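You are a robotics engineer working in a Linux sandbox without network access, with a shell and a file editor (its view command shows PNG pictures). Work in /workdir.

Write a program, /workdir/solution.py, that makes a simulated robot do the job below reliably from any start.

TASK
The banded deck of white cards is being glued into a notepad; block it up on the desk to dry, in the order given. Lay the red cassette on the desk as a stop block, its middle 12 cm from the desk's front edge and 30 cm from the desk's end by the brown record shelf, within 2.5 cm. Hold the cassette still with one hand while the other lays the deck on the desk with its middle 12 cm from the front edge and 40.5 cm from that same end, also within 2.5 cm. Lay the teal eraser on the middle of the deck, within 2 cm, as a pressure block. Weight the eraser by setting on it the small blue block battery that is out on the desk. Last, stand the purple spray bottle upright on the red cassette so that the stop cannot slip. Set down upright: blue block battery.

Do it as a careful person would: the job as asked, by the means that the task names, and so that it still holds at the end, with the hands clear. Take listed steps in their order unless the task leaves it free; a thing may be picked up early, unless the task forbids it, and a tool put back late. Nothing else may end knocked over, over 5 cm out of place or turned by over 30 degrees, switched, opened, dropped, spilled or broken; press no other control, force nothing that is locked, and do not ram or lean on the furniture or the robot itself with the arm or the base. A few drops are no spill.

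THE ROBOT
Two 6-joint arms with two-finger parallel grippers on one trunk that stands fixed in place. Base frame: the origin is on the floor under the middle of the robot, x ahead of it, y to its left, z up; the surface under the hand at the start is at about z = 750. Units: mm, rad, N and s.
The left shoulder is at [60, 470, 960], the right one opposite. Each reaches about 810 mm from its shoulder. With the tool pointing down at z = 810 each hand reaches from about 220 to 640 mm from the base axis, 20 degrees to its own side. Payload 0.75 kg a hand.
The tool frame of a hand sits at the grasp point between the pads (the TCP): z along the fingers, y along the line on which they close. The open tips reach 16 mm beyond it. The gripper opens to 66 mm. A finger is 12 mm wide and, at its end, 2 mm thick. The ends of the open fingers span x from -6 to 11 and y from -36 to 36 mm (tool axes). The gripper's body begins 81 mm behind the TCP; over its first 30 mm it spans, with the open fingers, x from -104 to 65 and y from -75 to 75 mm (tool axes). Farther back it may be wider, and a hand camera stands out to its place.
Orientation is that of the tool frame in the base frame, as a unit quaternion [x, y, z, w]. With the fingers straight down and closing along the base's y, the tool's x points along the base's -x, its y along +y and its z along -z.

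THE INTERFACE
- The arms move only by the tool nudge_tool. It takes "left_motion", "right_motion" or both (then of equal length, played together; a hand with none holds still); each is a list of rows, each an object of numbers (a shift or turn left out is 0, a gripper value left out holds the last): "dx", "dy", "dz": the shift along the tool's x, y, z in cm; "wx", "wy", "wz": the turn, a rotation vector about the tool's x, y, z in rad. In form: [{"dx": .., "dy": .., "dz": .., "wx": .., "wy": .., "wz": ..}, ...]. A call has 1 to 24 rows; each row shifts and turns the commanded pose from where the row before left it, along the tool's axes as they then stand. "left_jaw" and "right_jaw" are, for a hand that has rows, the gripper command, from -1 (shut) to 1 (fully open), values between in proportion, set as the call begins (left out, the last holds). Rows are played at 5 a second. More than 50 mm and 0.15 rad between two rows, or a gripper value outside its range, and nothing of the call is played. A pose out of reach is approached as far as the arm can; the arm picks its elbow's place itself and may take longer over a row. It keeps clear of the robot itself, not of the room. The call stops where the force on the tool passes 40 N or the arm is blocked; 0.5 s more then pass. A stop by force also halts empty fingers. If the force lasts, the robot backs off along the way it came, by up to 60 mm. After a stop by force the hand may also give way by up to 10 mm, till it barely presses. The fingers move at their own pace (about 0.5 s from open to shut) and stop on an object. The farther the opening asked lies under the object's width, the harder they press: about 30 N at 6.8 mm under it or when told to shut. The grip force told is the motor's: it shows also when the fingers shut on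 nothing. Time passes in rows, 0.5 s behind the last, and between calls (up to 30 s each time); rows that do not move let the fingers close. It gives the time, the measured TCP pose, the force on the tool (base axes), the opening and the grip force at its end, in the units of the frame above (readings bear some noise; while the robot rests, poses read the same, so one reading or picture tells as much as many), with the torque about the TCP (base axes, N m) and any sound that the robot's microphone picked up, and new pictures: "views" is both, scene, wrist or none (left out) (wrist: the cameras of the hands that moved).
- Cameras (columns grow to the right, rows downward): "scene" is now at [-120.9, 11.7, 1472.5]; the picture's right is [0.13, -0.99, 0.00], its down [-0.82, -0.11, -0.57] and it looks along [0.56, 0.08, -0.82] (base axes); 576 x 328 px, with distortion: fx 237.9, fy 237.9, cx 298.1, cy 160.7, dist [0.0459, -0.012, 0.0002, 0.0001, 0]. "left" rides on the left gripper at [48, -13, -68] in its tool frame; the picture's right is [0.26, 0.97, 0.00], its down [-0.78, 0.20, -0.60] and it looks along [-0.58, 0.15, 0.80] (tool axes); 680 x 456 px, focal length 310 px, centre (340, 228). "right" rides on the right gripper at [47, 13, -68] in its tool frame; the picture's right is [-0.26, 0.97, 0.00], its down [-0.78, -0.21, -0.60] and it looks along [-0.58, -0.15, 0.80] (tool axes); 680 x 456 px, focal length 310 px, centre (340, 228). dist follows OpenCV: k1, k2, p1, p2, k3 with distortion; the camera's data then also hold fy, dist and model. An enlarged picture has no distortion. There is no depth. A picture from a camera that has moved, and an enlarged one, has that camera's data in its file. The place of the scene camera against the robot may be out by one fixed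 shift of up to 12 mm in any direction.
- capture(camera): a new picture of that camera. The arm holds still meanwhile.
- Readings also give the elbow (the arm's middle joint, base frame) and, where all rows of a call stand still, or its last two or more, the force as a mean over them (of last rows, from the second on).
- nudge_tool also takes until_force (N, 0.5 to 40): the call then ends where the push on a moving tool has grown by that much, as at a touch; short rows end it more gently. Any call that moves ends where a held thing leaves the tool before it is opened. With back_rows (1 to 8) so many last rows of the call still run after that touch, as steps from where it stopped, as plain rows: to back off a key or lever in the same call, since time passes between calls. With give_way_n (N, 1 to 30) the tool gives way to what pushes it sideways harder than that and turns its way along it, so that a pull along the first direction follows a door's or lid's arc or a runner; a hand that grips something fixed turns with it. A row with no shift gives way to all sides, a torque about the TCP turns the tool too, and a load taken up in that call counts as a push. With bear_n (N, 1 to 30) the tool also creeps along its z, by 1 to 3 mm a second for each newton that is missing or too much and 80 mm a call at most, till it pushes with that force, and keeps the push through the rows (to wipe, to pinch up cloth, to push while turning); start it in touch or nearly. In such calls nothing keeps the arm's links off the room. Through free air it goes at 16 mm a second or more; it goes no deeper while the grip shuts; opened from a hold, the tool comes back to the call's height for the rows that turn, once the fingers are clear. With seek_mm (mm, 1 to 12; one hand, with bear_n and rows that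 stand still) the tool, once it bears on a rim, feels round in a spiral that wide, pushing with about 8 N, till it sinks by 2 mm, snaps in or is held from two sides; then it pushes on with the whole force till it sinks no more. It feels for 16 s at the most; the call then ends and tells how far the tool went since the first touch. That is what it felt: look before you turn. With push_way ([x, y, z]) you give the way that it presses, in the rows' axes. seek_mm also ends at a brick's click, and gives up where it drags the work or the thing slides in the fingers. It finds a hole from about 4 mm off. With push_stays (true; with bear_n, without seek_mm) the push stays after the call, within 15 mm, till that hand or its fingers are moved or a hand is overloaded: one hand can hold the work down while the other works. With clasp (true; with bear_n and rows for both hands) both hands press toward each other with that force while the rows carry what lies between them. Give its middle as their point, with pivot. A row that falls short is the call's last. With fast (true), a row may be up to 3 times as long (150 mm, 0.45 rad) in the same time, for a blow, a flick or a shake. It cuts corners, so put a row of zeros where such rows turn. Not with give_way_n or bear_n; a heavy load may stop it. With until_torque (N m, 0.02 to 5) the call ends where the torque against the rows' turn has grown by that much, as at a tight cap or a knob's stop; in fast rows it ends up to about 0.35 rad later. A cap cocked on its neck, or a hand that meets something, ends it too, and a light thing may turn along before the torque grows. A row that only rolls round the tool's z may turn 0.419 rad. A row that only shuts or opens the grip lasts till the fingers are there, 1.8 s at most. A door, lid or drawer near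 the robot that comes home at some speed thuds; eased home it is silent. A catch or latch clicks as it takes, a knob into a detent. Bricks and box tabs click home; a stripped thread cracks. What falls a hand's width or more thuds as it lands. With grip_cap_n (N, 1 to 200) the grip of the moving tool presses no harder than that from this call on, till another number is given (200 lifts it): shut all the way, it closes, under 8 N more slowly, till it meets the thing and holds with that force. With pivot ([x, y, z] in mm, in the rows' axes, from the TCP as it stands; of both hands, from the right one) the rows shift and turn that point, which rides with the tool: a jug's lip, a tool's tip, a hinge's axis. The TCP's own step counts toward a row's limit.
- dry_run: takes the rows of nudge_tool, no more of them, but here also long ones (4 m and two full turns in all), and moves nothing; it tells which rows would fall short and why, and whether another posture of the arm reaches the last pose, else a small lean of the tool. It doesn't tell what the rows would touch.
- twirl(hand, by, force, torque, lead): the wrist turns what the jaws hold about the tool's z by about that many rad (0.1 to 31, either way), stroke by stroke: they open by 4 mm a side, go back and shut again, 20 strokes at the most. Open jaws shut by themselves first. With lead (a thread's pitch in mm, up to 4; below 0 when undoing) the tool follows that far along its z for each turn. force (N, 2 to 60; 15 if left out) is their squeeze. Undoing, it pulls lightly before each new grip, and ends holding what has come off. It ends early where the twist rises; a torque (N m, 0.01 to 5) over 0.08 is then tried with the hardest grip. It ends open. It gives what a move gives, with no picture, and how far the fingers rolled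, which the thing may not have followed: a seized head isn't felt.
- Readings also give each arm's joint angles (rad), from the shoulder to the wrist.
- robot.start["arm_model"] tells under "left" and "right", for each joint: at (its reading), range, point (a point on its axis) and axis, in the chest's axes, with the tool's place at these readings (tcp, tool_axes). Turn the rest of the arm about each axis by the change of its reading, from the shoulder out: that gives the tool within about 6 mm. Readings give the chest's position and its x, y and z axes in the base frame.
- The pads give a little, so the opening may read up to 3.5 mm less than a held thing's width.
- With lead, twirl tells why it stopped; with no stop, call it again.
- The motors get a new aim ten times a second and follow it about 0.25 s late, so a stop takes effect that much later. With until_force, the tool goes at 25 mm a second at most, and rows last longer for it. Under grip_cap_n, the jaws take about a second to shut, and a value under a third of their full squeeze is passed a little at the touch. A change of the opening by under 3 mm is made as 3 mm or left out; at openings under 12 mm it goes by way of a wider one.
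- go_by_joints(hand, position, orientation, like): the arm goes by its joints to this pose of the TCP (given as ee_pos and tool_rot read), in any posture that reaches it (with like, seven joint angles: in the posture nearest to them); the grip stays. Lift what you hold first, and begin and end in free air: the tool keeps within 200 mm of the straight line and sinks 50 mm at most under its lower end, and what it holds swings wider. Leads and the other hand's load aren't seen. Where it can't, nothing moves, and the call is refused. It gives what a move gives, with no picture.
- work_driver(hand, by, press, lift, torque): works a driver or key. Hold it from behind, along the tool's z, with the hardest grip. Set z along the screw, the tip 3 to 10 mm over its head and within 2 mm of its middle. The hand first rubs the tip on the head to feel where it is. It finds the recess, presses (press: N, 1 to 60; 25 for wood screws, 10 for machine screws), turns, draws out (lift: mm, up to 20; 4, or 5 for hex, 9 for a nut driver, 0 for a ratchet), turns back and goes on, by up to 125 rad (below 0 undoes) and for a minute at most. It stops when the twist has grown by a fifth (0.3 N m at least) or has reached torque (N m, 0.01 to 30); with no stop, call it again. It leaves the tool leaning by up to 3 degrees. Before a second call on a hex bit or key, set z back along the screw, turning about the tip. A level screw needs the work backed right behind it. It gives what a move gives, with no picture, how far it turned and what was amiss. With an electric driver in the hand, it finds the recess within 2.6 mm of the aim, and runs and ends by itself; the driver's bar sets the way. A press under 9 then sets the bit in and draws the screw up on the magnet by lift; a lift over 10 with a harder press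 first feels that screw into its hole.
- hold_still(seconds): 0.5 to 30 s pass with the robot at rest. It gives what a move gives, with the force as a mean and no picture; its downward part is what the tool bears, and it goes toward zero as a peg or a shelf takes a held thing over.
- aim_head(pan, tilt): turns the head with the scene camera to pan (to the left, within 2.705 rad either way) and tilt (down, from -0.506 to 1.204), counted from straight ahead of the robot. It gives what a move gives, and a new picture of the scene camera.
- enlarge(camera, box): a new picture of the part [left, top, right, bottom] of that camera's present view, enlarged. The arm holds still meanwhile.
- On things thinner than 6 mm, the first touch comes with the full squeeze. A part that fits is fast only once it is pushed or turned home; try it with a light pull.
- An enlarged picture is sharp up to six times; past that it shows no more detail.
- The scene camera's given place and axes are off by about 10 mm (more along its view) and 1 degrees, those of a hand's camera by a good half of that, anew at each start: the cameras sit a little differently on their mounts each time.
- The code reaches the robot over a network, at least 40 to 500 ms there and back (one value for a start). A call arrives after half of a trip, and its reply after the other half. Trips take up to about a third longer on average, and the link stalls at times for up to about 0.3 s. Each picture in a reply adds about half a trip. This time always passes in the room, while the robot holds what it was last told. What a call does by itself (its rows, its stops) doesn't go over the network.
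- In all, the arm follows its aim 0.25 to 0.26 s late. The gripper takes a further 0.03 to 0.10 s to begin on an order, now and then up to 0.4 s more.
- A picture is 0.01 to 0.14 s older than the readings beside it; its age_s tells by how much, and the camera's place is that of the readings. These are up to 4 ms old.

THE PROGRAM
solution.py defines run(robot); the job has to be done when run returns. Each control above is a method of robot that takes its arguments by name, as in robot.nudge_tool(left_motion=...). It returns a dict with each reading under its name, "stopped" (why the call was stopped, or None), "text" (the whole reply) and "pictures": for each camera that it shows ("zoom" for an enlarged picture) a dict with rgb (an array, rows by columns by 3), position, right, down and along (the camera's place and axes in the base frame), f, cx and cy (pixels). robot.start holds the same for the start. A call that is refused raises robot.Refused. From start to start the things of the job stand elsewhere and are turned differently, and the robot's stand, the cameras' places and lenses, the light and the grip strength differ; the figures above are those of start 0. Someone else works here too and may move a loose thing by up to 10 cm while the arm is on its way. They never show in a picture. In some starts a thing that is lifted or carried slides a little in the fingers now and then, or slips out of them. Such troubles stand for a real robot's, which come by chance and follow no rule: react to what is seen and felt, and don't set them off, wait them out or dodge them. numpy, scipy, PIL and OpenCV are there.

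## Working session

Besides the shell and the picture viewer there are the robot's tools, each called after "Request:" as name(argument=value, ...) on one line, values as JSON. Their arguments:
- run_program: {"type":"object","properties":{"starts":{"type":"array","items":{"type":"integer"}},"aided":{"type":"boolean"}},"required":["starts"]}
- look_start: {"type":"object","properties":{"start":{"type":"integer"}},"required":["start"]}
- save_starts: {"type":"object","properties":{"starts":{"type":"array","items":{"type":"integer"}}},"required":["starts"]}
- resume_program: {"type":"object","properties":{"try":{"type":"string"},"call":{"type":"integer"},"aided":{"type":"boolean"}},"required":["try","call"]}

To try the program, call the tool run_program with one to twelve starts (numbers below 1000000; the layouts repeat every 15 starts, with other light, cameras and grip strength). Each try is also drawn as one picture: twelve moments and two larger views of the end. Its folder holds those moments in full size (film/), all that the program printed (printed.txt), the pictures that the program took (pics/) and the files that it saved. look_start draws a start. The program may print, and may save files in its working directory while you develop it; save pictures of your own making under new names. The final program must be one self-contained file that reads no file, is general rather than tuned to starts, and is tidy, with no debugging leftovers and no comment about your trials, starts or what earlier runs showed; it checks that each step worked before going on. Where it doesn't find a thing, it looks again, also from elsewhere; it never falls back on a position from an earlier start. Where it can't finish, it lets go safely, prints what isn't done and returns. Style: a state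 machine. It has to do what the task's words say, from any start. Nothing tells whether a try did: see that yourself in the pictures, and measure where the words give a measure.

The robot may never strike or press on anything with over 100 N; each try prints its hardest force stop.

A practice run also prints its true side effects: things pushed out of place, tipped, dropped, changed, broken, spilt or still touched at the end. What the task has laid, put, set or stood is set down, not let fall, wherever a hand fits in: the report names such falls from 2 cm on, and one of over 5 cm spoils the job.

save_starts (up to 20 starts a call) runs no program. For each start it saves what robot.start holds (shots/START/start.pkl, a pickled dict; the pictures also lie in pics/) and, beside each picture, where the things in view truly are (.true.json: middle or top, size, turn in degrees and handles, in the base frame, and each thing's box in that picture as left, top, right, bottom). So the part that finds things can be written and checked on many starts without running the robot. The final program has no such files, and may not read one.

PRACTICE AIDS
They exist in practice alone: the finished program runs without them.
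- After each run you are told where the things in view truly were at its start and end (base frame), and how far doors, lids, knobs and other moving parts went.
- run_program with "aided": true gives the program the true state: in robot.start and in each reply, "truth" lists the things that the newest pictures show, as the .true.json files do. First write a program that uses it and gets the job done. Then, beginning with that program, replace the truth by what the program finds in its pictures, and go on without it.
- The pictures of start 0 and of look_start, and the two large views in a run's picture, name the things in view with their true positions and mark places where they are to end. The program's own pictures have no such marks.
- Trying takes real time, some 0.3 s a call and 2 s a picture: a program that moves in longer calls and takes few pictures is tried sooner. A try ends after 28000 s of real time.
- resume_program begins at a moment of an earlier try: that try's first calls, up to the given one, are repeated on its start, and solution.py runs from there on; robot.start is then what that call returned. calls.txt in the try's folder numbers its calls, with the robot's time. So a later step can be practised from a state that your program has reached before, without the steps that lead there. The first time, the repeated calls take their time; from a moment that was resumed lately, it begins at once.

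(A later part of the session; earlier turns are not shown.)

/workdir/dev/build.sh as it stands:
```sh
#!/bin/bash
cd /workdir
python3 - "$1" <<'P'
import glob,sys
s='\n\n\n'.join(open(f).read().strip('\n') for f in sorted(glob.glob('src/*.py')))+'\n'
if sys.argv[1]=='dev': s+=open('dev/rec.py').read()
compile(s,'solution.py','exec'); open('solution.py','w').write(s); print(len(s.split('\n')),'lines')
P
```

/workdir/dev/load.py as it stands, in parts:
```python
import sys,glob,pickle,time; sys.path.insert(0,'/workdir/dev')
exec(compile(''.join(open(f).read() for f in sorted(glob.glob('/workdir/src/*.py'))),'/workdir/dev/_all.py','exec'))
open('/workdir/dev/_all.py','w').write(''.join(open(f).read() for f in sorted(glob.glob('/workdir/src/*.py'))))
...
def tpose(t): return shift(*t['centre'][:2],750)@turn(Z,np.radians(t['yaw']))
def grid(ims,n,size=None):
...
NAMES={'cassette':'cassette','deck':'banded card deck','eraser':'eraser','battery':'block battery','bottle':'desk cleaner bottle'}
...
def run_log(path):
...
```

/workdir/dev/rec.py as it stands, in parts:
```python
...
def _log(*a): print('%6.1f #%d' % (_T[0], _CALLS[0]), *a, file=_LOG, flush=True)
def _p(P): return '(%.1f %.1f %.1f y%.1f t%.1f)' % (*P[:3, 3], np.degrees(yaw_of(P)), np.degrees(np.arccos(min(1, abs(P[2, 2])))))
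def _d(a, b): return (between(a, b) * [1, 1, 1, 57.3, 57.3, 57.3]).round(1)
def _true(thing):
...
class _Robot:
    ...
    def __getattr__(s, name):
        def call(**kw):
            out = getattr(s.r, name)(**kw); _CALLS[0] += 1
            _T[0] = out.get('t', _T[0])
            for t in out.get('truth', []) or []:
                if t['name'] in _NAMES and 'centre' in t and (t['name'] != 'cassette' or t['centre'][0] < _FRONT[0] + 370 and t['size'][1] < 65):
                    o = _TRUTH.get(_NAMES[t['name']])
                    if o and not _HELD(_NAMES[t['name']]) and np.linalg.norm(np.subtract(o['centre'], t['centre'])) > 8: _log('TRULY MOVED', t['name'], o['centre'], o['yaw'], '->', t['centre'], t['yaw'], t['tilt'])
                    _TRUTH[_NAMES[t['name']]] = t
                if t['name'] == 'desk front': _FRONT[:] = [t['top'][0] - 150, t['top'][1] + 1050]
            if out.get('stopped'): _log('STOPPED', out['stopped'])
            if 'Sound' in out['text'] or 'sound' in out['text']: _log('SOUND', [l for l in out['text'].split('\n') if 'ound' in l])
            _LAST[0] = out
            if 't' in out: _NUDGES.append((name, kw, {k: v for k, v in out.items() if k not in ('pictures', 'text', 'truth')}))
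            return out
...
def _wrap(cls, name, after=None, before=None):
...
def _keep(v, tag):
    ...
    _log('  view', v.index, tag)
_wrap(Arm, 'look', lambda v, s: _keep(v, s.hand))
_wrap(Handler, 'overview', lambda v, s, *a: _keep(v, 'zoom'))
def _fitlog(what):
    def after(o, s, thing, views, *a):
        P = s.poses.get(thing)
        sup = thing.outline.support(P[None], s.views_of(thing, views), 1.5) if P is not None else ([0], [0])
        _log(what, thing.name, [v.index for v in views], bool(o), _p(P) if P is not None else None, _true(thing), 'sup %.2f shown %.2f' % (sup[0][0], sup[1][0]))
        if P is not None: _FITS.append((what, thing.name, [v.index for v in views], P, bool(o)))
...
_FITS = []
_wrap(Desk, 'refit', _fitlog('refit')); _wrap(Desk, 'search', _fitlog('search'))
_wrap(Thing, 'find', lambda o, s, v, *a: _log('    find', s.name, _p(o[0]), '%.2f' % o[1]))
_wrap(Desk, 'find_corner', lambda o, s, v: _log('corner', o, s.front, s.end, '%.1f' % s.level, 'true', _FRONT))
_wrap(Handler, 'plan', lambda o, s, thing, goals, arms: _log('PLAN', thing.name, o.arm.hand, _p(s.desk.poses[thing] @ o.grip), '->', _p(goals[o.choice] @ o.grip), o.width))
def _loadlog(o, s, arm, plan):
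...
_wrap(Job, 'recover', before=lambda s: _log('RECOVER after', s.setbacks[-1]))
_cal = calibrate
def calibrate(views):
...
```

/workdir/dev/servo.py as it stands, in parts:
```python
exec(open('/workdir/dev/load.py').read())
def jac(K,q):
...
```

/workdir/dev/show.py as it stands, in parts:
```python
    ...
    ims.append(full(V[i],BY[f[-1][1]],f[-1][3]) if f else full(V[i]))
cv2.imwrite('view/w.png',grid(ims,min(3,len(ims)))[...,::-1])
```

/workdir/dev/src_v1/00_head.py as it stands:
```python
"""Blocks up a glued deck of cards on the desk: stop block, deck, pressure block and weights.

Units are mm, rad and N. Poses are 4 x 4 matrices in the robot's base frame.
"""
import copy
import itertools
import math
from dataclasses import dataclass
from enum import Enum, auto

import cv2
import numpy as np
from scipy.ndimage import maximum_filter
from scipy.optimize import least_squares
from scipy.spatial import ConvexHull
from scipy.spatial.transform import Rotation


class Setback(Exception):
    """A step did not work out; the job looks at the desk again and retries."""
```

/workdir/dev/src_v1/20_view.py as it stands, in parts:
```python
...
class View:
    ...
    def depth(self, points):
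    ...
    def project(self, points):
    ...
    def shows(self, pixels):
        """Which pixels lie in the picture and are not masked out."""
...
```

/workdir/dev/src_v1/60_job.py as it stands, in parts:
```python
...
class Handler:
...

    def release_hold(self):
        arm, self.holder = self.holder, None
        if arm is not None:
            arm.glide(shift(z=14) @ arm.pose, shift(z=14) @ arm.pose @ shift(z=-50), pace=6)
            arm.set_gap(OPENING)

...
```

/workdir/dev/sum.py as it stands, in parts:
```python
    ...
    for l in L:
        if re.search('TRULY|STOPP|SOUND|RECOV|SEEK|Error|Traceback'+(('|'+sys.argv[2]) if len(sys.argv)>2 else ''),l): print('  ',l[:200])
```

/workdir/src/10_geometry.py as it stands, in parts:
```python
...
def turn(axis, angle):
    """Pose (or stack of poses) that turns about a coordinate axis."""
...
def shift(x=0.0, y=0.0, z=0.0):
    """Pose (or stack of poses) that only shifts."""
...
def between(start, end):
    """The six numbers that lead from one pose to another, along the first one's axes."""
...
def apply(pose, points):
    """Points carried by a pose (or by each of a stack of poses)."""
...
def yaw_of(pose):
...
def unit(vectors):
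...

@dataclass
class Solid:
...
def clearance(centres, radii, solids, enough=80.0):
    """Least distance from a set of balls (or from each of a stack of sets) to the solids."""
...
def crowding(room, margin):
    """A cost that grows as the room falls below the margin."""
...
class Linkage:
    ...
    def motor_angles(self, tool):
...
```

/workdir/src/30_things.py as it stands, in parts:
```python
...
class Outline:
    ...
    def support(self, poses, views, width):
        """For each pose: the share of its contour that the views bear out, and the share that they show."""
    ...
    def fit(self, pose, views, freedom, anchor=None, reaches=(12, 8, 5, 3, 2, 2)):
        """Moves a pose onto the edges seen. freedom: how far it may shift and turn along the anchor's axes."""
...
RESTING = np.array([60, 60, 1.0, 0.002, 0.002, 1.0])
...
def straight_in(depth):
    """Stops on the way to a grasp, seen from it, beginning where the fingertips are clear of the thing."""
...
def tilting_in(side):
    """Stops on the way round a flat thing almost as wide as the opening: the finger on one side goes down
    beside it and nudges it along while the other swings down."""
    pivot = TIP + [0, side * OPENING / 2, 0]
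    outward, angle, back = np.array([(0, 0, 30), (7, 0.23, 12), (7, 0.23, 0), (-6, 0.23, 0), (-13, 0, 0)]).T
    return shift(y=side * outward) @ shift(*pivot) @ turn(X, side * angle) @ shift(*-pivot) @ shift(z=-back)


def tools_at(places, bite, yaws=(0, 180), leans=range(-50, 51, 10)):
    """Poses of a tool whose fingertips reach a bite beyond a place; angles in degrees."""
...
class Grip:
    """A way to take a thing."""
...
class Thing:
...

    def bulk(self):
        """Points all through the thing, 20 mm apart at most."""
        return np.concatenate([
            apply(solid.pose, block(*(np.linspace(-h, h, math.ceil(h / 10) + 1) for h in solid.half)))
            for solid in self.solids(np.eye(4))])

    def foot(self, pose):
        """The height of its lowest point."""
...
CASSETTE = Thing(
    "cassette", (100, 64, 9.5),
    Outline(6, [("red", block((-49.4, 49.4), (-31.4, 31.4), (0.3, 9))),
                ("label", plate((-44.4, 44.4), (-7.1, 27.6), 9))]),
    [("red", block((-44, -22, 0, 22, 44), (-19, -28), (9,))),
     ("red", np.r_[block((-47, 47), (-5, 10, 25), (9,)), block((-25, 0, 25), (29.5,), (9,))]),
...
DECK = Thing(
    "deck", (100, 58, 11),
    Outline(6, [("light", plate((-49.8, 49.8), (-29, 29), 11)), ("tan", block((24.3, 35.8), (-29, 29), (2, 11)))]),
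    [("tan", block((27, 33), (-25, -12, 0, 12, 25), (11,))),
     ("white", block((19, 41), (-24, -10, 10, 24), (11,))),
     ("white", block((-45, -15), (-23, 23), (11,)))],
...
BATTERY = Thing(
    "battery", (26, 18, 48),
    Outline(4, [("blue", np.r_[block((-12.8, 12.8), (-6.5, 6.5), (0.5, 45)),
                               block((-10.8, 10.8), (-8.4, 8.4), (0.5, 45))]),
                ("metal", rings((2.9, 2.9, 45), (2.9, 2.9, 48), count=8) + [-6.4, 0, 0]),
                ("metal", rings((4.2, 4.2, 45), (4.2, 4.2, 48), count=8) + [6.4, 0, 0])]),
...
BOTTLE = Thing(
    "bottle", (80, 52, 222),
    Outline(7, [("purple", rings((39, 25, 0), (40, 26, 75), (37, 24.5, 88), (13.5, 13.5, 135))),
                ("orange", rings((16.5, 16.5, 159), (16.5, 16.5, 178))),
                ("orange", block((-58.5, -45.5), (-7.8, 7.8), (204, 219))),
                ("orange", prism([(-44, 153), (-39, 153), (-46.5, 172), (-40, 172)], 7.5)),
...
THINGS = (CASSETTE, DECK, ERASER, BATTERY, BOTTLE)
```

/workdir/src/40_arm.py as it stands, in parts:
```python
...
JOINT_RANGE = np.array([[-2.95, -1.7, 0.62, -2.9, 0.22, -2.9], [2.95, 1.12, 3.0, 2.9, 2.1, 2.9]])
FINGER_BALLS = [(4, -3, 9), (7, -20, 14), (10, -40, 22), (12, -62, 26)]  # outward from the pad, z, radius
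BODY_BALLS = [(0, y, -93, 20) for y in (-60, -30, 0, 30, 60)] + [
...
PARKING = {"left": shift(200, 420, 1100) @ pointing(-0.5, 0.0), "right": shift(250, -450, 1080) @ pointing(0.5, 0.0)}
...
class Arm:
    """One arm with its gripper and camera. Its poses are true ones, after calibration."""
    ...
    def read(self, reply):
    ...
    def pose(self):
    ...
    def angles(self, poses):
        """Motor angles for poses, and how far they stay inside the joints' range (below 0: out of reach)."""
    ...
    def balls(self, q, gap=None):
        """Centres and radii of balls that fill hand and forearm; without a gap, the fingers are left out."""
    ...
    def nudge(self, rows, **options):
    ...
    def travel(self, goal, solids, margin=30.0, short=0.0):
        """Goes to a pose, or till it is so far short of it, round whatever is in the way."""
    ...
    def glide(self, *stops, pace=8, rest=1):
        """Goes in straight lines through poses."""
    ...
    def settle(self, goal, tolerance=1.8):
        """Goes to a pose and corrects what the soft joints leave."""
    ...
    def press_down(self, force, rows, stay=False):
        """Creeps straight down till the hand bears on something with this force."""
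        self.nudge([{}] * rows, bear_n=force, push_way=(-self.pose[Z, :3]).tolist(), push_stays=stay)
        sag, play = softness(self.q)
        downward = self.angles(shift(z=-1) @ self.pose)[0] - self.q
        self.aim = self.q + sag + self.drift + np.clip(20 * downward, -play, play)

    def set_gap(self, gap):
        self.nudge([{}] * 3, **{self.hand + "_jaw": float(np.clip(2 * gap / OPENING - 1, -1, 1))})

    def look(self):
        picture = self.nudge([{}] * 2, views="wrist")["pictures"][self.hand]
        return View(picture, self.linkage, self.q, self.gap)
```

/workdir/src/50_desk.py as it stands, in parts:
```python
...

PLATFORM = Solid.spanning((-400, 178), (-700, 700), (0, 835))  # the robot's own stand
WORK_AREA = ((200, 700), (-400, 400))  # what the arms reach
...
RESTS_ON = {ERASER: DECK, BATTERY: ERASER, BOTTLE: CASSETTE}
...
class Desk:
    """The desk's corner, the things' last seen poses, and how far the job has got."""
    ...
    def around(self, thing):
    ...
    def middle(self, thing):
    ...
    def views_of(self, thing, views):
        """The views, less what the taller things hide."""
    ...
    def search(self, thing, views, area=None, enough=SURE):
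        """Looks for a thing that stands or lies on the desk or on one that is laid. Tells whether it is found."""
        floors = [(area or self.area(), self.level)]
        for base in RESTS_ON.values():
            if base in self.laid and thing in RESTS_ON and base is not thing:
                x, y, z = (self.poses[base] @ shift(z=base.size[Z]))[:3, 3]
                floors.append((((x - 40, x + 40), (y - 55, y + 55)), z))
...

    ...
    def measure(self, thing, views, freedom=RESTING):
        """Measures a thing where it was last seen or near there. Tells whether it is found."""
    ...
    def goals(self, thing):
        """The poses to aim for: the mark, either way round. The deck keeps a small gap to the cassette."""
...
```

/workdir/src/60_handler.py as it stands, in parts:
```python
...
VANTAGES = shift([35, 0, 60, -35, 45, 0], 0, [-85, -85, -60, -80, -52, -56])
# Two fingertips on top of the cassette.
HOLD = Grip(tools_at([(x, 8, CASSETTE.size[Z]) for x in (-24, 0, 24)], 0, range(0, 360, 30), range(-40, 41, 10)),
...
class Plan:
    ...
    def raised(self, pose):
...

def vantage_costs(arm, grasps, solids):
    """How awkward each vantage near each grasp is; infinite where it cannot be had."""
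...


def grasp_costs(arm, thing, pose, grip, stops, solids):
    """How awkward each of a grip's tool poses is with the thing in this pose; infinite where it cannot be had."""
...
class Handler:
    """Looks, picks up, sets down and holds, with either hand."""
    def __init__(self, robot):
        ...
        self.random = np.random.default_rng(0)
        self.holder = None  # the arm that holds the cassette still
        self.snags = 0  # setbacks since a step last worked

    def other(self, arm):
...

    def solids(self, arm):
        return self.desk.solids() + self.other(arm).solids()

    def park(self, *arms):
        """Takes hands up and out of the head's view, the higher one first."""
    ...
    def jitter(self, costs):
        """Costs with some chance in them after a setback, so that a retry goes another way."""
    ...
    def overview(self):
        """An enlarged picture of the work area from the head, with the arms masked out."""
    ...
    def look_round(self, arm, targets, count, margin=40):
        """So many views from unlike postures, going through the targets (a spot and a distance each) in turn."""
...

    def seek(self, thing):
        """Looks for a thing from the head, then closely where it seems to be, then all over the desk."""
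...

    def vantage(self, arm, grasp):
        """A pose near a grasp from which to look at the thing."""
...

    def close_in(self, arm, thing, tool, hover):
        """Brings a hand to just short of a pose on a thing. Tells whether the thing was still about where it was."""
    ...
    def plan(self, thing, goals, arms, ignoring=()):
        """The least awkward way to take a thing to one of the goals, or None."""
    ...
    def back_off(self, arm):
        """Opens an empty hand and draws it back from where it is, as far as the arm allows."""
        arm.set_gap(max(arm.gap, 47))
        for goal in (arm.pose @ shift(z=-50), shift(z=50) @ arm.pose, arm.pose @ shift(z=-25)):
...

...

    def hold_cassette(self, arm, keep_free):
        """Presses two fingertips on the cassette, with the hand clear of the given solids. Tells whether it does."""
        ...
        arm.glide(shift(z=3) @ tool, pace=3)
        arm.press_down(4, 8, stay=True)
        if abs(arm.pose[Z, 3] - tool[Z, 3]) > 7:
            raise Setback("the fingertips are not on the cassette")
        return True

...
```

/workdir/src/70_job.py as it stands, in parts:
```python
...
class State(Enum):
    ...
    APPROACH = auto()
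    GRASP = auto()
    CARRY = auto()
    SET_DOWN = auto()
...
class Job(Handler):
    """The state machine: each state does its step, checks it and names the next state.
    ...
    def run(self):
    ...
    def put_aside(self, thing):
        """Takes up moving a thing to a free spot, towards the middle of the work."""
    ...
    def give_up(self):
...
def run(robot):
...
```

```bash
        self.surveyed = False
        self.thing = None  # the thing being moved
        self.spots = None  # where it is put aside, unless it goes to its place
        self.way = None  # the plan for that

    def run(self):
        actions = {State.SURVEY: self.survey, State.CHOOSE: self.choose, State.HOLD: self.hold,
                   State.APPROACH: self.approach, State.GRASP: self.grasp, State.CARRY: self.carry,
                   State.SET_DOWN: self.set_down, State.CHECK: self.check, State.INSPECT: self.inspect,
                   State.RECOVER: self.recover}
        state = State.SURVEY
        for _ in range(self.MOST_STATES):
            try:
                state = actions[state]()
            except (Setback, self.robot.Refused) as setback:
                print(f"{state.name}: {setback}")
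                self.snags += 1
                state = State.RECOVER
            if state is State.DONE:
                return print("done")
            if self.snags > self.PATIENCE:
                break
        self.give_up()

    def goals(self):
        return self.desk.goals(self.thing) if self.spots is None else self.spots

    def put_aside(self, thing):
        """Takes up moving a thing to a free spot, towards the middle of the work."""
        self.release_hold()
        near = (2 * self.desk.middle(thing) + self.desk.mark(DECK)[:3, 3]) / 3 + self.random.normal(0, 25, 3)
        yaws = yaw_of(self.desk.poses[thing]) + np.arange(8) * math.pi / 4
        self.thing, self.spots = thing, self.desk.free_spots(thing, near, yaws)
        return State.APPROACH

    # -- the states

    def survey(self):
        """Calibrates the arms and cameras on what lies about, and finds the desk's corner and the things."""
        desk = self.desk = Desk()
        unknown = [Solid.spanning((300, 700), (-400, 400), (0, DESK_HEIGHT + BOTTLE.size[Z] + 15))]
        for mounting in (self.head, *(arm.linkage for arm in self.arms)):
            mounting.error = 0 * mounting.error
        for arm in self.arms:
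            arm.set_gap(OPENING)
            arm.travel(PARKING[arm.hand], self.solids(arm) + unknown)
        self.scene = self.robot.aim_head(pan=0.07 * (self.snags % 3), tilt=0.93)["pictures"]["scene"]
        views = [self.overview()]
        for thing in THINGS:
            desk.search(thing, views, enough=LIKELY)
        if BOTTLE not in desk.poses:
            raise Setback("the bottle is not to be seen")
        for arm in self.arms:
            targets = [((x, y * arm.linkage.side, DESK_HEIGHT), distance) for x, y, distance in (
                (560, 60, 330), (400, 150, 300), (270, 230, 260), (540, -60, 240), (360, 0, 200),
                (560, 0, 200), (300, 100, 190), (420, 250, 300), (500, 20, 400))]
            views += self.look_round(arm, targets, len(targets), margin=60)
            self.park(arm)
        views.append(self.overview())
        if min(calibrate(views).values()) < 20 or not desk.find_corner(views):
            raise Setback("the survey is not clear")
        desk.poses = {}
        desk.doubtful = {thing for thing in THINGS if not (desk.search(thing, views[-1:]) or desk.search(thing, views))}
        desk.find_level(views)
        desk.find_corner(views)
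        self.surveyed, self.snags = True, 0
        return State.CHOOSE

    def choose(self):
        """Takes up the first step that is not done, or what has to be cleared away for it."""
        desk = self.desk
        for index, thing in enumerate(THINGS):
            for needed in (BOTTLE, thing):
                if needed in desk.doubtful:
                    self.seek(needed)
            if not desk.in_place(thing):
                break
        else:
            return State.INSPECT
        desk.laid = THINGS[:index]
        blocking = desk.in_the_way(thing)
        if blocking or desk.poses[thing][Z, Z] < 0.9:
            return self.put_aside((blocking + [thing])[0])
        self.thing, self.spots = thing, None
        if thing is not DECK:
            self.release_hold()
        return State.HOLD if thing is DECK and self.holder is None else State.APPROACH

    def hold(self):
        """Holds the cassette still with the left hand, leaving the right one room to fetch and lay the deck."""
        columns = [Solid.spanning((-45, 45), (-80, 80), (0, 260), upright(pose))
                   for pose in (self.desk.poses[DECK], self.desk.mark(DECK))]
        return State.APPROACH if self.hold_cassette(self.arms[0], columns) else State.CHOOSE

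    def approach(self):
        """Brings a hand over the thing. Where there is no way to move it, clears one."""
        thing, arms = self.thing, [arm for arm in self.arms if arm is not self.holder]
        way = self.way = self.plan(thing, self.goals(), arms)
        if way is not None:
            return State.GRASP if self.close_in(way.arm, thing, way.tool, way.grip.way_in[0]) else State.CHOOSE
        self.snags += 1
        for other in self.desk.poses:
            if other not in (thing, *self.desk.laid) and self.plan(thing, self.goals(), arms, ignoring=[other]):
                return self.put_aside(other)
        return self.put_aside(thing)

    def grasp(self):
        self.pick_up(self.way)
        return State.CARRY

    def carry(self):
        """Takes the thing a stage further, low over the desk, and looks at it and at where it is to go."""
        way, arm, desk = self.way, self.way.arm, self.desk
        pose, goal = arm.pose @ arm.load.within, way.raised(self.goals()[way.choice])
        distance, angle = np.linalg.norm((goal - pose)[:2, 3]), np.linalg.norm(between(pose, goal)[3:])
        if way.thing.foot(pose) < way.height - 6:
            arm.glide(way.raised(pose) @ np.linalg.inv(arm.load.within), pace=5)
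        elif distance > 12 or angle > 0.15:
            arm.travel(goal @ np.linalg.inv(arm.load.within), self.solids(arm), short=80.0 * (distance > 130))
        else:
            return State.SET_DOWN
        view = self.check_load(way)
        base = RESTS_ON.get(way.thing, CASSETTE if way.thing is DECK else None)
        near = np.linalg.norm((goal - arm.pose @ arm.load.within)[:2, 3]) < 100
        if self.spots is None and base is not None and near and not desk.refit(base, [view]):
            desk.watch(self.overview().without(s.corners() for s in way.thing.solids(arm.pose @ arm.load.within)))
            if base in desk.doubtful:
                raise Setback(f"the {base.name} is not where it was laid")
        return State.CARRY

    def set_down(self):
        self.lower_onto(self.way, self.goals()[self.way.choice])
        return State.CHECK

    def check(self):
        """Looks at where the thing has come to rest."""
        thing, arm, desk = self.thing, self.way.arm, self.desk
        arm.set_gap(OPENING)
        views = [self.overview() if thing is BOTTLE else arm.look()]
        arm.glide(self.vantage(arm, desk.poses[thing] @ self.way.tool), pace=12)
        views.append(arm.look())
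        if self.spots is not None:
            desk.measure(thing, views)
            return State.CHOOSE
        if not (desk.refit(thing, views, RESTING * [1, 1, 3, 1, 1, 1]) or desk.measure(thing, views[1:])):
            self.seek(thing)
        if desk.misplacement(thing, self.goals()[0]) > 0.75:
            raise Setback(f"the {thing.name} is not in its place")
        desk.laid, self.snags = desk.laid + (thing,), 0
        self.release_hold()
        return State.CHOOSE

    def inspect(self):
        """With the hands clear, checks that everything is still in its place."""
        self.park(*self.arms)
        self.watch()
        for thing in THINGS:
            if thing in self.desk.doubtful:
                self.seek(thing)
        self.park(*self.arms)
        return State.DONE if all(self.desk.in_place(thing) for thing in THINGS) else State.CHOOSE

    def recover(self):
        """Empties the hands, gets them out of the way and looks at the desk anew."""
        self.let_go()
        if not self.surveyed:
            return State.SURVEY
        self.watch()
        self.park(*self.arms)
        self.watch()
        return State.CHOOSE

    def let_go(self):
        for arm in self.arms:
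            if arm.load:
                self.put_back(self.way, hurry=self.snags % 2 == 0)
            if arm is not self.holder and arm.pose[Z, 3] < 1030:
                self.back_off(arm)
        self.release_hold()

    def give_up(self):
        try:
            self.let_go()
            self.park(*self.arms)
        except (Setback, self.robot.Refused) as setback:
            print(f"could not draw back: {setback}")
        print("not done:", ", ".join(thing.name for thing in THINGS if not self.desk.in_place(thing)))


def run(robot):
    Job(robot).run()
E
dev/build.sh
```

```text
1625 lines
```

```bash
cd /workdir && python3 - <<'P'
def sub(path, old, new, count=1):
    s=open(path).read()
    assert s.count(old)>=1, (path, old[:60])
    open(path,'w').write(s.replace(old,new,count))
import glob
for f in glob.glob('src/*.py'):
    s=open(f).read().replace('.bulk()','.bulk'); open(f,'w').write(s)
sub('src/30_things.py','    def bulk(self):','    @cached_property\n    def bulk(self):')
sub('src/00_head.py','from enum import Enum, auto\n','from enum import Enum, auto\nfrom functools import cached_property\n')
d='src/50_desk.py'
sub(d,'''lies on the desk or on one that is laid. Tells''','''lies on the desk or on a flat thing. Tells''')
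sub(d,'''            if base in self.laid and thing in RESTS_ON and base is not thing:''','''            if thing in RESTS_ON and base is not thing and base in self.poses and base not in self.doubtful:''')
a='src/40_arm.py'
sub(a,'''        """Creeps straight down till the hand bears on something with this force."""
        self.nudge([{}] * rows, bear_n=force, push_way=(-self.pose[Z, :3]).tolist(), push_stays=stay)
''','''        """Creeps straight down till the hand bears on something with this force. Returns the view from there."""
        view = self.look(rows, bear_n=force, push_way=(-self.pose[Z, :3]).tolist(), push_stays=stay)
''')
sub(a,'''        self.aim = self.q + sag + self.drift + np.clip(20 * downward, -play, play)
''','''        self.aim = self.q + sag + self.drift + np.clip(20 * downward, -play, play)
        return view
''')
sub(a,'''    def look(self):
        picture = self.nudge([{}] * 2, views="wrist")["pictures"][self.hand]
''','''    def look(self, rows=2, **options):
        picture = self.nudge([{}] * rows, views="wrist", **options)["pictures"][self.hand]
''')
h='src/60_handler.py'
s=open(h).read(); i=s.index('    def seek(self'); j=s.index('    def vantage(self')
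s=s[:i]+'''    def look_closely(self, thing):
        """Looks from several sides at where a thing is thought to be. Tells whether it is found there or near."""
        desk, spot = self.desk, self.desk.middle(thing)
        for arm in sorted(self.free_arms(), key=lambda arm: np.linalg.norm(arm.linkage.shoulder - spot)):
            self.park(self.other(arm))
            views = self.look_round(arm, [(spot, 200 + thing.size[Z] / 2)], 3)
            if views and (desk.search(thing, views, desk.around(thing)) or desk.refit(thing, views)):
                return True
        return False

    def look_all_over(self, arm, thing):
        desk = self.desk
        self.park(self.other(arm))
        targets = [((desk.front + x, desk.end - 360 + arm.linkage.side * y, desk.level), 330)
                   for x, y in ((120, 180), (250, 20), (250, 180))]
        views = self.look_round(arm, targets, len(targets))
        return bool(views) and desk.search(thing, views)

    def seek(self, thing):
        """Looks for a thing where it is thought to be, then where the head sees it, then all over the desk.

        The bottle is tall enough to be struck, so the head looks for it before a hand comes near.
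        """
        desk = self.desk
        if thing is BOTTLE or thing not in desk.poses or not self.look_closely(thing):
            self.park(*self.arms)
            desk.search(thing, [self.overview()])
            if not (thing in desk.poses and self.look_closely(thing)
                    or any(self.look_all_over(arm, thing) for arm in self.free_arms())):
                raise Setback(f"the {thing.name} is not to be seen")
        desk.doubtful.discard(thing)

'''+s[j:]
open(h,'w').write(s)
sub(h,'''    def solids(self, arm):''','''    def free_arms(self):
        return [arm for arm in self.arms if arm is not self.holder]

    def solids(self, arm):''')
sub(h,'''        arm.look()
        if arm.gap > plan.grip.width - 6:''','''        arm.nudge([{}] * 3)
        if arm.gap > plan.grip.width - 6:''')
sub(h,'arm.set_gap(max(arm.gap, 47))','arm.set_gap(arm.gap + 24)')
sub(h,'''        arm.press_down(4, 8, stay=True)
''','''        desk.refit(CASSETTE, [arm.press_down(4, 8, stay=True)])
''')
j='src/70_job.py'
sub(j,"[arm for arm in self.arms if arm is not self.holder]\n        way","self.free_arms()\n        way")
sub(j,'''        pose, goal = arm.pose @ arm.load.within, way.raised(self.goals()[way.choice])
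        distance, angle = np.linalg.norm((goal - pose)[:2, 3]), np.linalg.norm(between(pose, goal)[3:])
        if way.thing.foot(pose) < way.height - 6:
            arm.glide(way.raised(pose) @ np.linalg.inv(arm.load.within), pace=5)
        elif distance > 12 or angle > 0.15:
            arm.travel(goal @ np.linalg.inv(arm.load.within), self.solids(arm), short=80.0 * (distance > 130))
''','''        sunk = way.height - way.thing.foot(arm.pose @ arm.load.within)
        goal = way.raised(self.goals()[way.choice]) @ np.linalg.inv(arm.load.within)
        distance, angle = np.linalg.norm((goal - arm.pose)[:2, 3]), np.linalg.norm(between(arm.pose, goal)[3:])
        if sunk > 6:
            arm.glide(shift(z=sunk) @ arm.pose, pace=5)
        elif distance > 12 or angle > 0.15:
            arm.travel(goal, self.solids(arm), short=80.0 * (distance > 130))
''')
sub(j,"near = np.linalg.norm((goal - arm.pose @ arm.load.within)[:2, 3]) < 100","near = np.linalg.norm((goal - arm.pose)[:2, 3]) < 100")
sub(j,'''        for _ in range(self.MOST_STATES):
            try:
                state = actions[state]()
            except (Setback, self.robot.Refused) as setback:
                print(f"{state.name}: {setback}")
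                self.snags += 1
                state = State.RECOVER
            if state is State.DONE:
                return print("done")
            if self.snags > self.PATIENCE:
                break
        self.give_up()
''','''        for _ in range(self.MOST_STATES):
            try:
                state = actions[state]()
            except (Setback, self.robot.Refused) as setback:
                print(f"{state.name}: {setback}")
                self.snags += 1
                state = State.RECOVER
            if state is State.DONE or self.snags > self.PATIENCE:
                break
        if state is State.DONE:
            print("done")
        else:
            self.give_up()
''')
# dev recorder
r='dev/rec.py'
s=open(r).read()
s=s.replace("_wrap(Arm, 'look', lambda v, s: _keep(v, s.hand))","_wrap(Arm, 'look', lambda v, s, *a, **k: _keep(v, s.hand))")
s=s.replace("    def after(o, s, thing, views, *a):","    def after(o, s, thing, views, *a, **k):")
s=s.replace("_wrap(Thing, 'find', lambda o, s, v, *a: _log('    find', s.name, _p(o[0]), '%.2f' % o[1]))","_wrap(Thing, 'find', lambda o, s, v, *a: o[1] > 0.25 and _log('    find', s.name, _p(o[0]), '%.2f' % o[1]))")
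i=s.index("_wrap(Handler, 'plan'"); j=s.index('_cal = calibrate')
s=s[:i]+'''_wrap(Handler, 'plan', lambda o, s, thing, goals, arms, **k: _log('PLAN', thing.name, o.arm.hand, _p(s.desk.poses[thing] @ o.tool), '->', _p(goals[o.choice] @ o.tool), 'grip', thing.grips.index(o.grip), k or '') if o else _log('NOPLAN', thing.name))
def _loadlog(o, s, plan):
    arm = plan.arm; P = arm.pose @ arm.load.within; th = arm.load.thing
    _log('load', th.name, _d(np.linalg.inv(plan.tool), arm.load.within), _p(P), _true(th), 'gap', arm.gap)
    _FITS.append(('load', th.name, [o.index, o.index + 1] if th is BOTTLE else [o.index], P, True))
_wrap(Handler, 'check_load', _loadlog)
for _c, _ns in ((Handler, ('seek', 'put_back')), (Job, ('hold', 'approach', 'grasp', 'set_down', 'check', 'inspect', 'recover', 'put_aside', 'give_up'))):
    for _n in _ns: _wrap(_c, _n, before=(lambda n: lambda s, *a, **k: _log(n.upper(), *[x.name for x in a if isinstance(x, Thing)]))(_n))
_wrap(Desk, 'watch', lambda o, s, v: _log('watch', v.index, ' '.join('%s %.2f/%.2f' % (t.name[:4], *[x[0] for x in t.outline.support(t.outline.fit(P, s.views_of(t, [v]), RESTING)[None], s.views_of(t, [v]), 1.5)]) for t, P in s.poses.items()), 'DOUBT' if s.doubtful else '', *[t.name for t in s.doubtful]))
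_print = print
def print(*a, **k):
    if 'file' not in k: _log('SAID', *a)
    _print(*a, **k)
'''+s[j:]
open(r,'w').write(s)
s=open('dev/sum.py').read().replace('TRULY|STOPP|SOUND|RECOV|SEEK|Error|Traceback','TRULY|SOUND|SAID|SEEK|ASIDE|NOPLAN|Error|Traceback'); open('dev/sum.py','w').write(s)
P
cat > dev/tplan.py <<'E'
# offline check of the planners on all layouts: tplan.py JIG seed
exec(open('/workdir/dev/load.py').read())
import json
class R:
    class Refused(Exception): pass
rng=np.random.default_rng(int(sys.argv[2]) if len(sys.argv)>2 else 0); jig=int(sys.argv[1])
def follow(a,path,pace,rest=1): a.q=path[-1]
Arm.follow=follow
def set_gap(a,g): a.gap=min(g,66)
Arm.set_gap=set_gap
Arm.look=lambda a,*x,**k:None; Arm.press_down=lambda a,*x,**k:None; Arm.nudge=lambda a,*x,**k:None
Handler.watch=lambda s:None; Handler.overview=lambda s:None; Handler.check_load=lambda s,p:None
def refit(d,t,*a,**k): d.doubtful.discard(t); return True
Desk.refit=refit
_pick=Handler.pick_up
def pick(s,p):
    a=p.arm; T=s.desk.poses[p.thing]@p.tool
    s.out.append('%s%s:%s%d %d°'%('' if s.spots is None else 'aside ',p.thing.name[:4],a.hand[0],p.thing.grips.index(p.grip),round(np.degrees(np.arccos(-T[2,2])))))
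    a.set_gap=lambda g:set_gap(a,g or p.grip.width); _pick(s,p); del a.set_gap
Handler.pick_up=pick
_h=Handler.hold_cassette
def h(s,a,k):
    o=_h(s,a,k); s.out.append('hold %d°'%round(np.degrees(np.arccos(-a.pose[2,2])))); return o
Handler.hold_cassette=h
for s in (map(int,sys.argv[3].split(',')) if len(sys.argv)>3 else range(15)):
    r=R(); r.start=pickle.load(open(f'/workdir/shots/{s}/start.pkl','rb'))
    th=[t for g in glob.glob(f'/workdir/shots/{s}/**/*.true.json',recursive=True) for t in json.load(open(g))['things']]
    J=Job(r); D=J.desk; J.out=[]
    d=[t for t in th if t['name']=='desk front']; m=[t for t in th if t['name']=='card reader']
    D.front,D.end=(d[0]['top'][0]-145,d[0]['top'][1]+1050) if d else (m[0]['centre'][0]-385,m[0]['centre'][1]+450)
    for t in THINGS:
        c=sorted([x for x in th if x['name']==NAMES[t.name]],key=lambda x:x['centre'][0])[0]; D.poses[t]=tpose(c)@shift(9.5 if t is BOTTLE else 0)
    moved=''
    if jig:
        t=THINGS[rng.integers(5)] if jig==1 else BOTTLE if jig in(2,3) else BATTERY
        while True:
            a=rng.uniform(0,6.28); P=shift(*(rng.uniform(50,100)*np.array([np.cos(a),np.sin(a)])))@D.poses[t]@turn(Z,rng.uniform(-.5,.5))
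            if jig>2: P=P@turn(Z,rng.uniform(0,6.28))@t.stances[rng.integers(2)]
            pts=apply(P,t.bulk)
            if clearance(pts,0.,D.solids([t])[1:])>15 and pts[:,0].min()>D.front+5 and pts[:,1].max()<D.end-5 and pts[:,0].max()<D.front+365: break
        D.poses[t]=P; moved='%s(%d %d y%d)'%(t.name,*P[:2,3],np.degrees(yaw_of(P)))
    for a in J.arms: a.q=a.linkage.motor_angles(PARKING[a.hand])
    D.doubtful=set(); J.surveyed=True; J.survey=lambda:State.CHOOSE
    said=[]; print0=print
    def print(*a): J.out.append('"'+' '.join(map(str,a))+'"')
    t0=time.time(); J.run(); print=print0
    print(s,moved,' | '.join(J.out)[:330],'%.0fs'%(time.time()-t0),flush=True)
E
dev/build.sh dev && python3 dev/tplan.py 0
```

```text
1738 lines
0  "not done: cassette, deck, eraser, battery, bottle" 1s
1  cass:l1 0° | hold 20° | deck:r1 20° | eras:r0 20° | batt:l0 40° | bott:l0 20° | "done" 1s
2  cass:l0 10° | hold 30° | deck:r0 0° | eras:r0 0° | batt:r0 20° | bott:l0 30° | "done" 2s
3  cass:l1 0° | hold 40° | deck:r0 0° | eras:r0 0° | batt:l0 10° | bott:l0 10° | "done" 2s
4  cass:l1 20° | hold 20° | deck:r0 10° | eras:r0 10° | batt:l1 20° | bott:l0 0° | "done" 2s
5  cass:l1 20° | hold 40° | deck:r1 10° | eras:r0 10° | batt:l0 10° | bott:l0 0° | "done" 2s
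6  cass:l0 10° | hold 20° | deck:r0 0° | eras:r0 0° | batt:r0 20° | bott:l0 10° | "done" 1s
7  cass:l1 10° | hold 20° | deck:r1 20° | eras:r0 20° | batt:l1 30° | bott:l0 40° | "done" 1s
8  cass:l1 10° | hold 30° | deck:r0 0° | eras:r0 0° | batt:r1 20° | bott:l0 20° | "done" 1s
9  cass:l0 10° | hold 20° | deck:r0 0° | eras:r0 0° | batt:r1 10° | bott:l0 20° | "done" 1s
10  cass:l1 10° | hold 20° | deck:r0 0° | eras:r0 10° | batt:r0 30° | bott:l0 10° | "done" 2s
11  cass:l0 10° | hold 20° | deck:r0 0° | eras:r0 0° | batt:l0 30° | bott:l0 20° | "done" 1s
12  cass:l1 10° | hold 40° | deck:r0 0° | eras:r0 0° | batt:r0 40° | bott:l0 40° | "done" 1s
13  cass:l0 10° | hold 20° | "not done: deck, eraser, battery, bottle" 2s
14  cass:l0 0° | hold 20° | deck:r0 0° | eras:r0 0° | batt:l0 10° | bott:l0 0° | "done" 1s
```

```bash
cd /workdir && cat > /tmp/p.py <<'E'
exec(open('/workdir/dev/load.py').read())
L,K,V=run_log('008_start13')
ims=[]
for i in range(len(L['views'])):
    v=V[i]
    if v.who=='zoom': continue
    pts=np.array([(175,y,833) for y in range(-300,400,20)],float)
    px=v.project(pts); ok=v.shows(px)&(v.depth(pts)>30)
    if ok.sum()>5:
        im=np.clip(v.balanced**0.5*230,0,255).astype(np.uint8).copy()
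        for p in px[ok]: cv2.circle(im,tuple(np.round(p).astype(int)),3,(0,255,0),-1)
        cv2.putText(im,'%d %s'%(i,v.position.round()),(5,25),0,.8,(255,255,0),2)
        ims.append(im)
print(len(ims))
cv2.imwrite('view/w.png',grid(ims[:6],3,(510,342))[...,::-1])
E
rm -f view/w.png; python3 /tmp/p.py
```

```text
13
```

View /workdir/view/w.png

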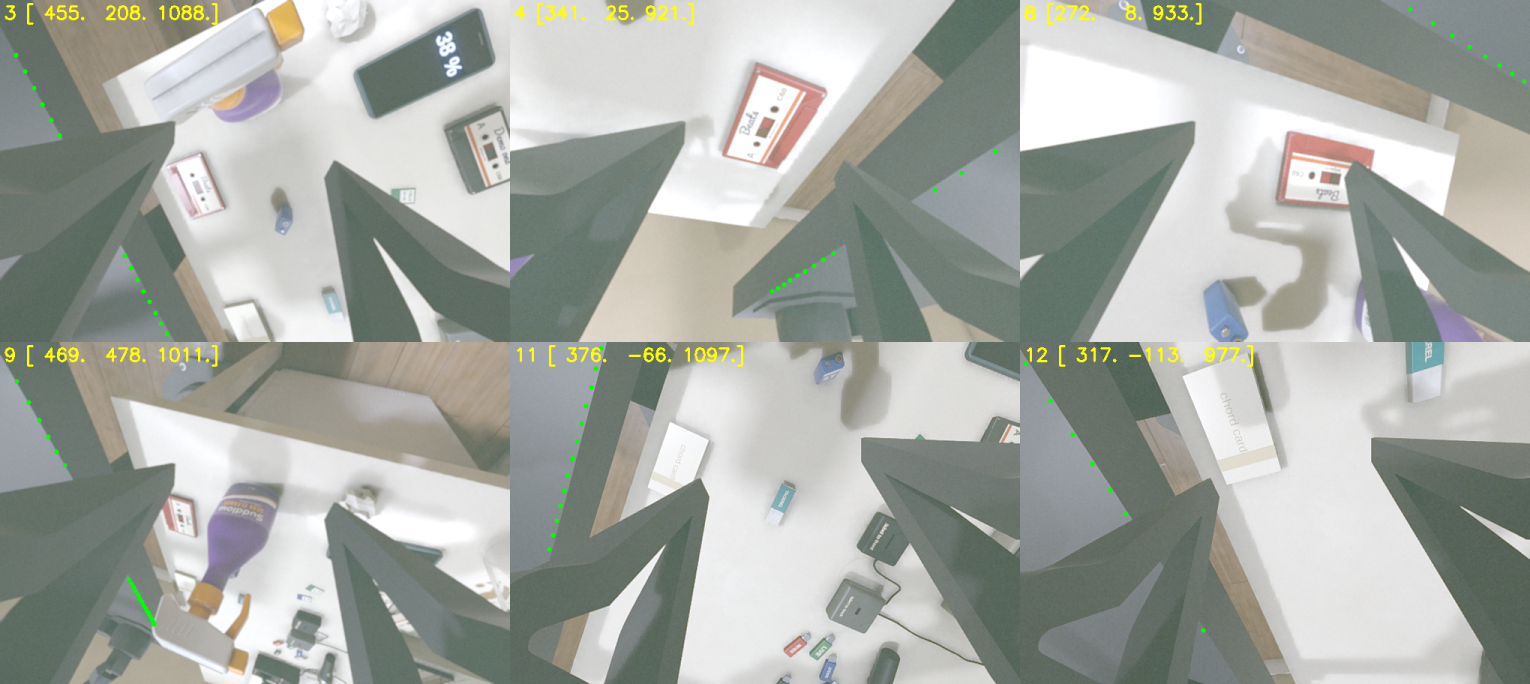

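```bash
cd /workdir && cat > dev/ed.py <<'E'
def sub(path, old, new, count=1):
    import glob
    path=glob.glob('/workdir/src/'+path+'*')[0] if '/' not in path else path
    s=open(path).read()
    assert s.count(old)>=1, (path, old[:70])
    open(path,'w').write(s.replace(old,new,count))
def span(path, start, end, new):
    import glob
    path=glob.glob('/workdir/src/'+path+'*')[0] if '/' not in path else path
    s=open(path).read(); i=s.index(start); j=s.index(end,i) if end else len(s)
    open(path,'w').write(s[:i]+new+s[j:])
E
python3 - <<'P'
exec(open('/workdir/dev/ed.py').read())
sub('50','(-400, 178), (-700, 700), (0, 835)','(-400, 176), (-700, 700), (0, 834)')
sub('40','(12, -62, 26)]','(10, -62, 25)]')
sub('30','(-6, 0.23, 0), (-13, 0, 0)]','(-6, 0.23, 0), (-11, 0, 0)]')
span('60','# Two fingertips on top','@dataclass','\n\n')
sub('60','''def vantage_costs(''','''def pressing_grip(thing):
    """Two fingertips on top of a flat thing."""
    places = [(x, 0, thing.size[Z]) for x in (-24, 0, 24)]
    return Grip(tools_at(places, 0, range(0, 360, 30), range(-40, 41, 10)), 30, 30, straight_in(30))


def vantage_costs(''')
span('60','    def hold_cassette(','    def release_hold','''    def press_on(self, arm, thing, keep_free=()):
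        """Holds a flat thing down with two fingertips, the hand clear of the given solids. Tells whether it does."""
        desk, pose, grip = self.desk, self.desk.poses[thing], pressing_grip(thing)
        costs = grasp_costs(arm, thing, pose, grip, grip.way_in, desk.solids(but=[thing]))
        costs += 7 * crowding(clearance(*arm.balls(arm.angles(pose @ grip.tools)[0], grip.opening), keep_free), 60)
        if costs.min() == np.inf:
            raise Setback(f"no way to hold the {thing.name}")
        place = grip.tools[self.jitter(costs).argmin()]
        if not self.close_in(arm, thing, place, grip.way_in[0]):
            return False
        tool = desk.poses[thing] @ place
        self.holder = arm
        arm.set_gap(grip.opening)
        arm.settle(shift(z=10) @ tool, 2.5)
        arm.glide(shift(z=3) @ tool, pace=3)
        desk.refit(thing, [arm.press_down(4, 8, stay=True)])
        if abs(arm.pose[Z, 3] - tool[Z, 3]) > 7:
            raise Setback(f"the fingertips are not on the {thing.name}")
        return True

''')
sub('60',"# the arm that holds the cassette still","# the arm that holds a thing down")
sub('70','self.hold_cassette(self.arms[0], columns)','self.press_on(self.arms[0], CASSETTE, columns)')
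sub('70','''                return self.put_aside(other)
        return self.put_aside(thing)
''','''                return self.put_aside(other)
        return State.DRAG if self.spots is not None and thing in (CASSETTE, DECK) else self.put_aside(thing)

    def drag(self):
        """Slides a flat thing out from where the fingers cannot get round it."""
        thing, desk = self.thing, self.desk
        arm = min(self.arms, key=lambda arm: np.linalg.norm(arm.linkage.shoulder - desk.middle(thing)))
        if self.press_on(arm, thing):
            step = shift(*60 * unit((self.spots[0] - desk.poses[thing])[:2, 3]))
            arm.glide(shift(z=-2) @ step @ arm.pose, pace=5)
            desk.poses[thing] = step @ desk.poses[thing]
            self.release_hold()
            desk.measure(thing, [arm.look()])
        return State.CHOOSE
''')
sub('70','    GRASP = auto()\n','    DRAG = auto()\n    GRASP = auto()\n')
span('70','        actions = {','        state = State.SURVEY','''        actions = {State.SURVEY: self.survey, State.CHOOSE: self.choose, State.HOLD: self.hold,
                   State.APPROACH: self.approach, State.DRAG: self.drag, State.GRASP: self.grasp,
                   State.CARRY: self.carry, State.SET_DOWN: self.set_down, State.CHECK: self.check,
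                   State.INSPECT: self.inspect, State.RECOVER: self.recover}
''')
sub('/workdir/dev/tplan.py','''_h=Handler.hold_cassette
def h(s,a,k):
    o=_h(s,a,k); s.out.append('hold %d°'%round(np.degrees(np.arccos(-a.pose[2,2])))); return o
Handler.hold_cassette=h''','''_h=Handler.press_on
def h(s,a,t,k=()):
    o=_h(s,a,t,k); s.out.append('%s %d°'%('hold' if k else 'DRAG',round(np.degrees(np.arccos(-a.pose[2,2]))))); return o
Handler.press_on=h''')
sub('/workdir/dev/rec.py',"'approach', 'grasp'","'approach', 'drag', 'grasp'")
sub('/workdir/dev/sum.py','ASIDE|','ASIDE|DRAG|')
P
dev/build.sh dev && python3 dev/tplan.py 0 0 0,13,14; (python3 dev/tplan.py 1 1; python3 dev/tplan.py 1 2;  python3 dev/tplan.py 1 3) > /tmp/a.txt & (python3 dev/tplan.py 1 4;python3 dev/tplan.py 1 5; python3 dev/tplan.py 2 1) > /tmp/b.txt; wait; cat /tmp/a.txt /tmp/b.txt | grep -E 'aside|DRAG|not done|:.*".*:|bott:.1|eras:.1'; cat /tmp/a.txt /tmp/b.txt | wc -l
```

```text
1754 lines
0  cass:l0 10° | hold 40° | deck:r1 10° | eras:r0 0° | batt:r0 20° | bott:l0 0° | "done" 2s
13  cass:l0 10° | hold 20° | DRAG 10° | hold 30° | deck:r0 0° | eras:r0 0° | batt:l0 10° | bott:l0 0° | "done" 3s
14  cass:l0 0° | hold 20° | deck:r0 0° | eras:r0 0° | batt:l0 10° | bott:l0 0° | "done" 1s
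5 eraser(406 -81 y-82) cass:l1 20° | aside eras:r0 0° | hold 40° | deck:r1 10° | eras:r0 10° | batt:l0 10° | bott:l0 0° | "done" 4s
7 battery(436 88 y40) aside batt:l0 20° | cass:l1 10° | hold 20° | deck:r1 20° | eras:r0 20° | batt:l0 20° | bott:l0 40° | "done" 2s
13 cassette(271 220 y-112) cass:l0 10° | hold 20° | DRAG 0° | hold 20° | deck:r0 0° | eras:r0 0° | batt:l0 10° | bott:l0 0° | "done" 3s
4 deck(302 -9 y-91) aside deck:r1 10° | cass:l1 20° | hold 20° | deck:r0 10° | eras:r0 10° | batt:l1 20° | bott:l0 0° | "done" 3s
11 battery(526 65 y-68) cass:l0 10° | hold 20° | deck:r0 0° | eras:r0 0° | aside bott:l0 0° | aside bott:l0 10° | aside bott:l0 0° | aside bott:l0 0° | batt:l0 20° | bott:l0 20° | "done" 4s
12 cassette(415 121 y-112) aside bott:l0 40° | cass:l0 10° | hold 20° | deck:r0 0° | eras:r0 0° | batt:r0 30° | bott:l0 10° | "done" 2s
13 cassette(336 136 y-79) cass:l1 20° | hold 20° | DRAG 0° | hold 20° | deck:r0 0° | eras:r0 0° | batt:l0 10° | bott:l0 0° | "done" 3s
6 cassette(359 163 y-65) aside bott:l0 0° | aside bott:l0 0° | aside bott:l0 10° | cass:l1 20° | hold 20° | deck:r0 0° | eras:r0 0° | batt:r0 20° | bott:l0 10° | "done" 3s
9 battery(429 -127 y-20) cass:l0 10° | hold 20° | aside batt:r0 0° | hold 20° | deck:r0 0° | eras:r0 0° | batt:r0 0° | bott:l0 20° | "done" 2s
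13 cassette(264 227 y-95) cass:l0 10° | hold 20° | DRAG 0° | hold 20° | deck:r0 0° | eras:r0 0° | batt:l0 10° | bott:l0 0° | "done" 3s
5 battery(401 32 y-72) aside batt:l0 10° | cass:l1 20° | hold 40° | deck:r1 10° | eras:r0 10° | batt:l0 10° | bott:l0 0° | "done" 4s
6 deck(242 -141 y-88) cass:l0 10° | hold 20° | DRAG 0° | hold 30° | deck:r0 0° | eras:r0 0° | batt:r0 20° | bott:l0 10° | "done" 3s
10 eraser(559 -96 y-63) cass:l1 10° | hold 20° | deck:r0 0° | "not done: eraser, battery, bottle" 2s
13 cassette(265 217 y-98) cass:l0 10° | hold 20° | DRAG 0° | hold 20° | deck:r0 0° | eras:r0 0° | batt:l0 10° | bott:l0 0° | "done" 2s
14 battery(463 99 y92) cass:l0 0° | hold 20° | deck:r0 0° | eras:r0 0° | aside bott:l0 10° | batt:l0 10° | bott:l0 0° | "done" 1s
13 bottle(472 173 y-176) cass:l0 10° | hold 20° | DRAG 10° | hold 30° | deck:r0 0° | eras:r0 0° | batt:l0 10° | bott:l0 0° | "done" 2s
90
```

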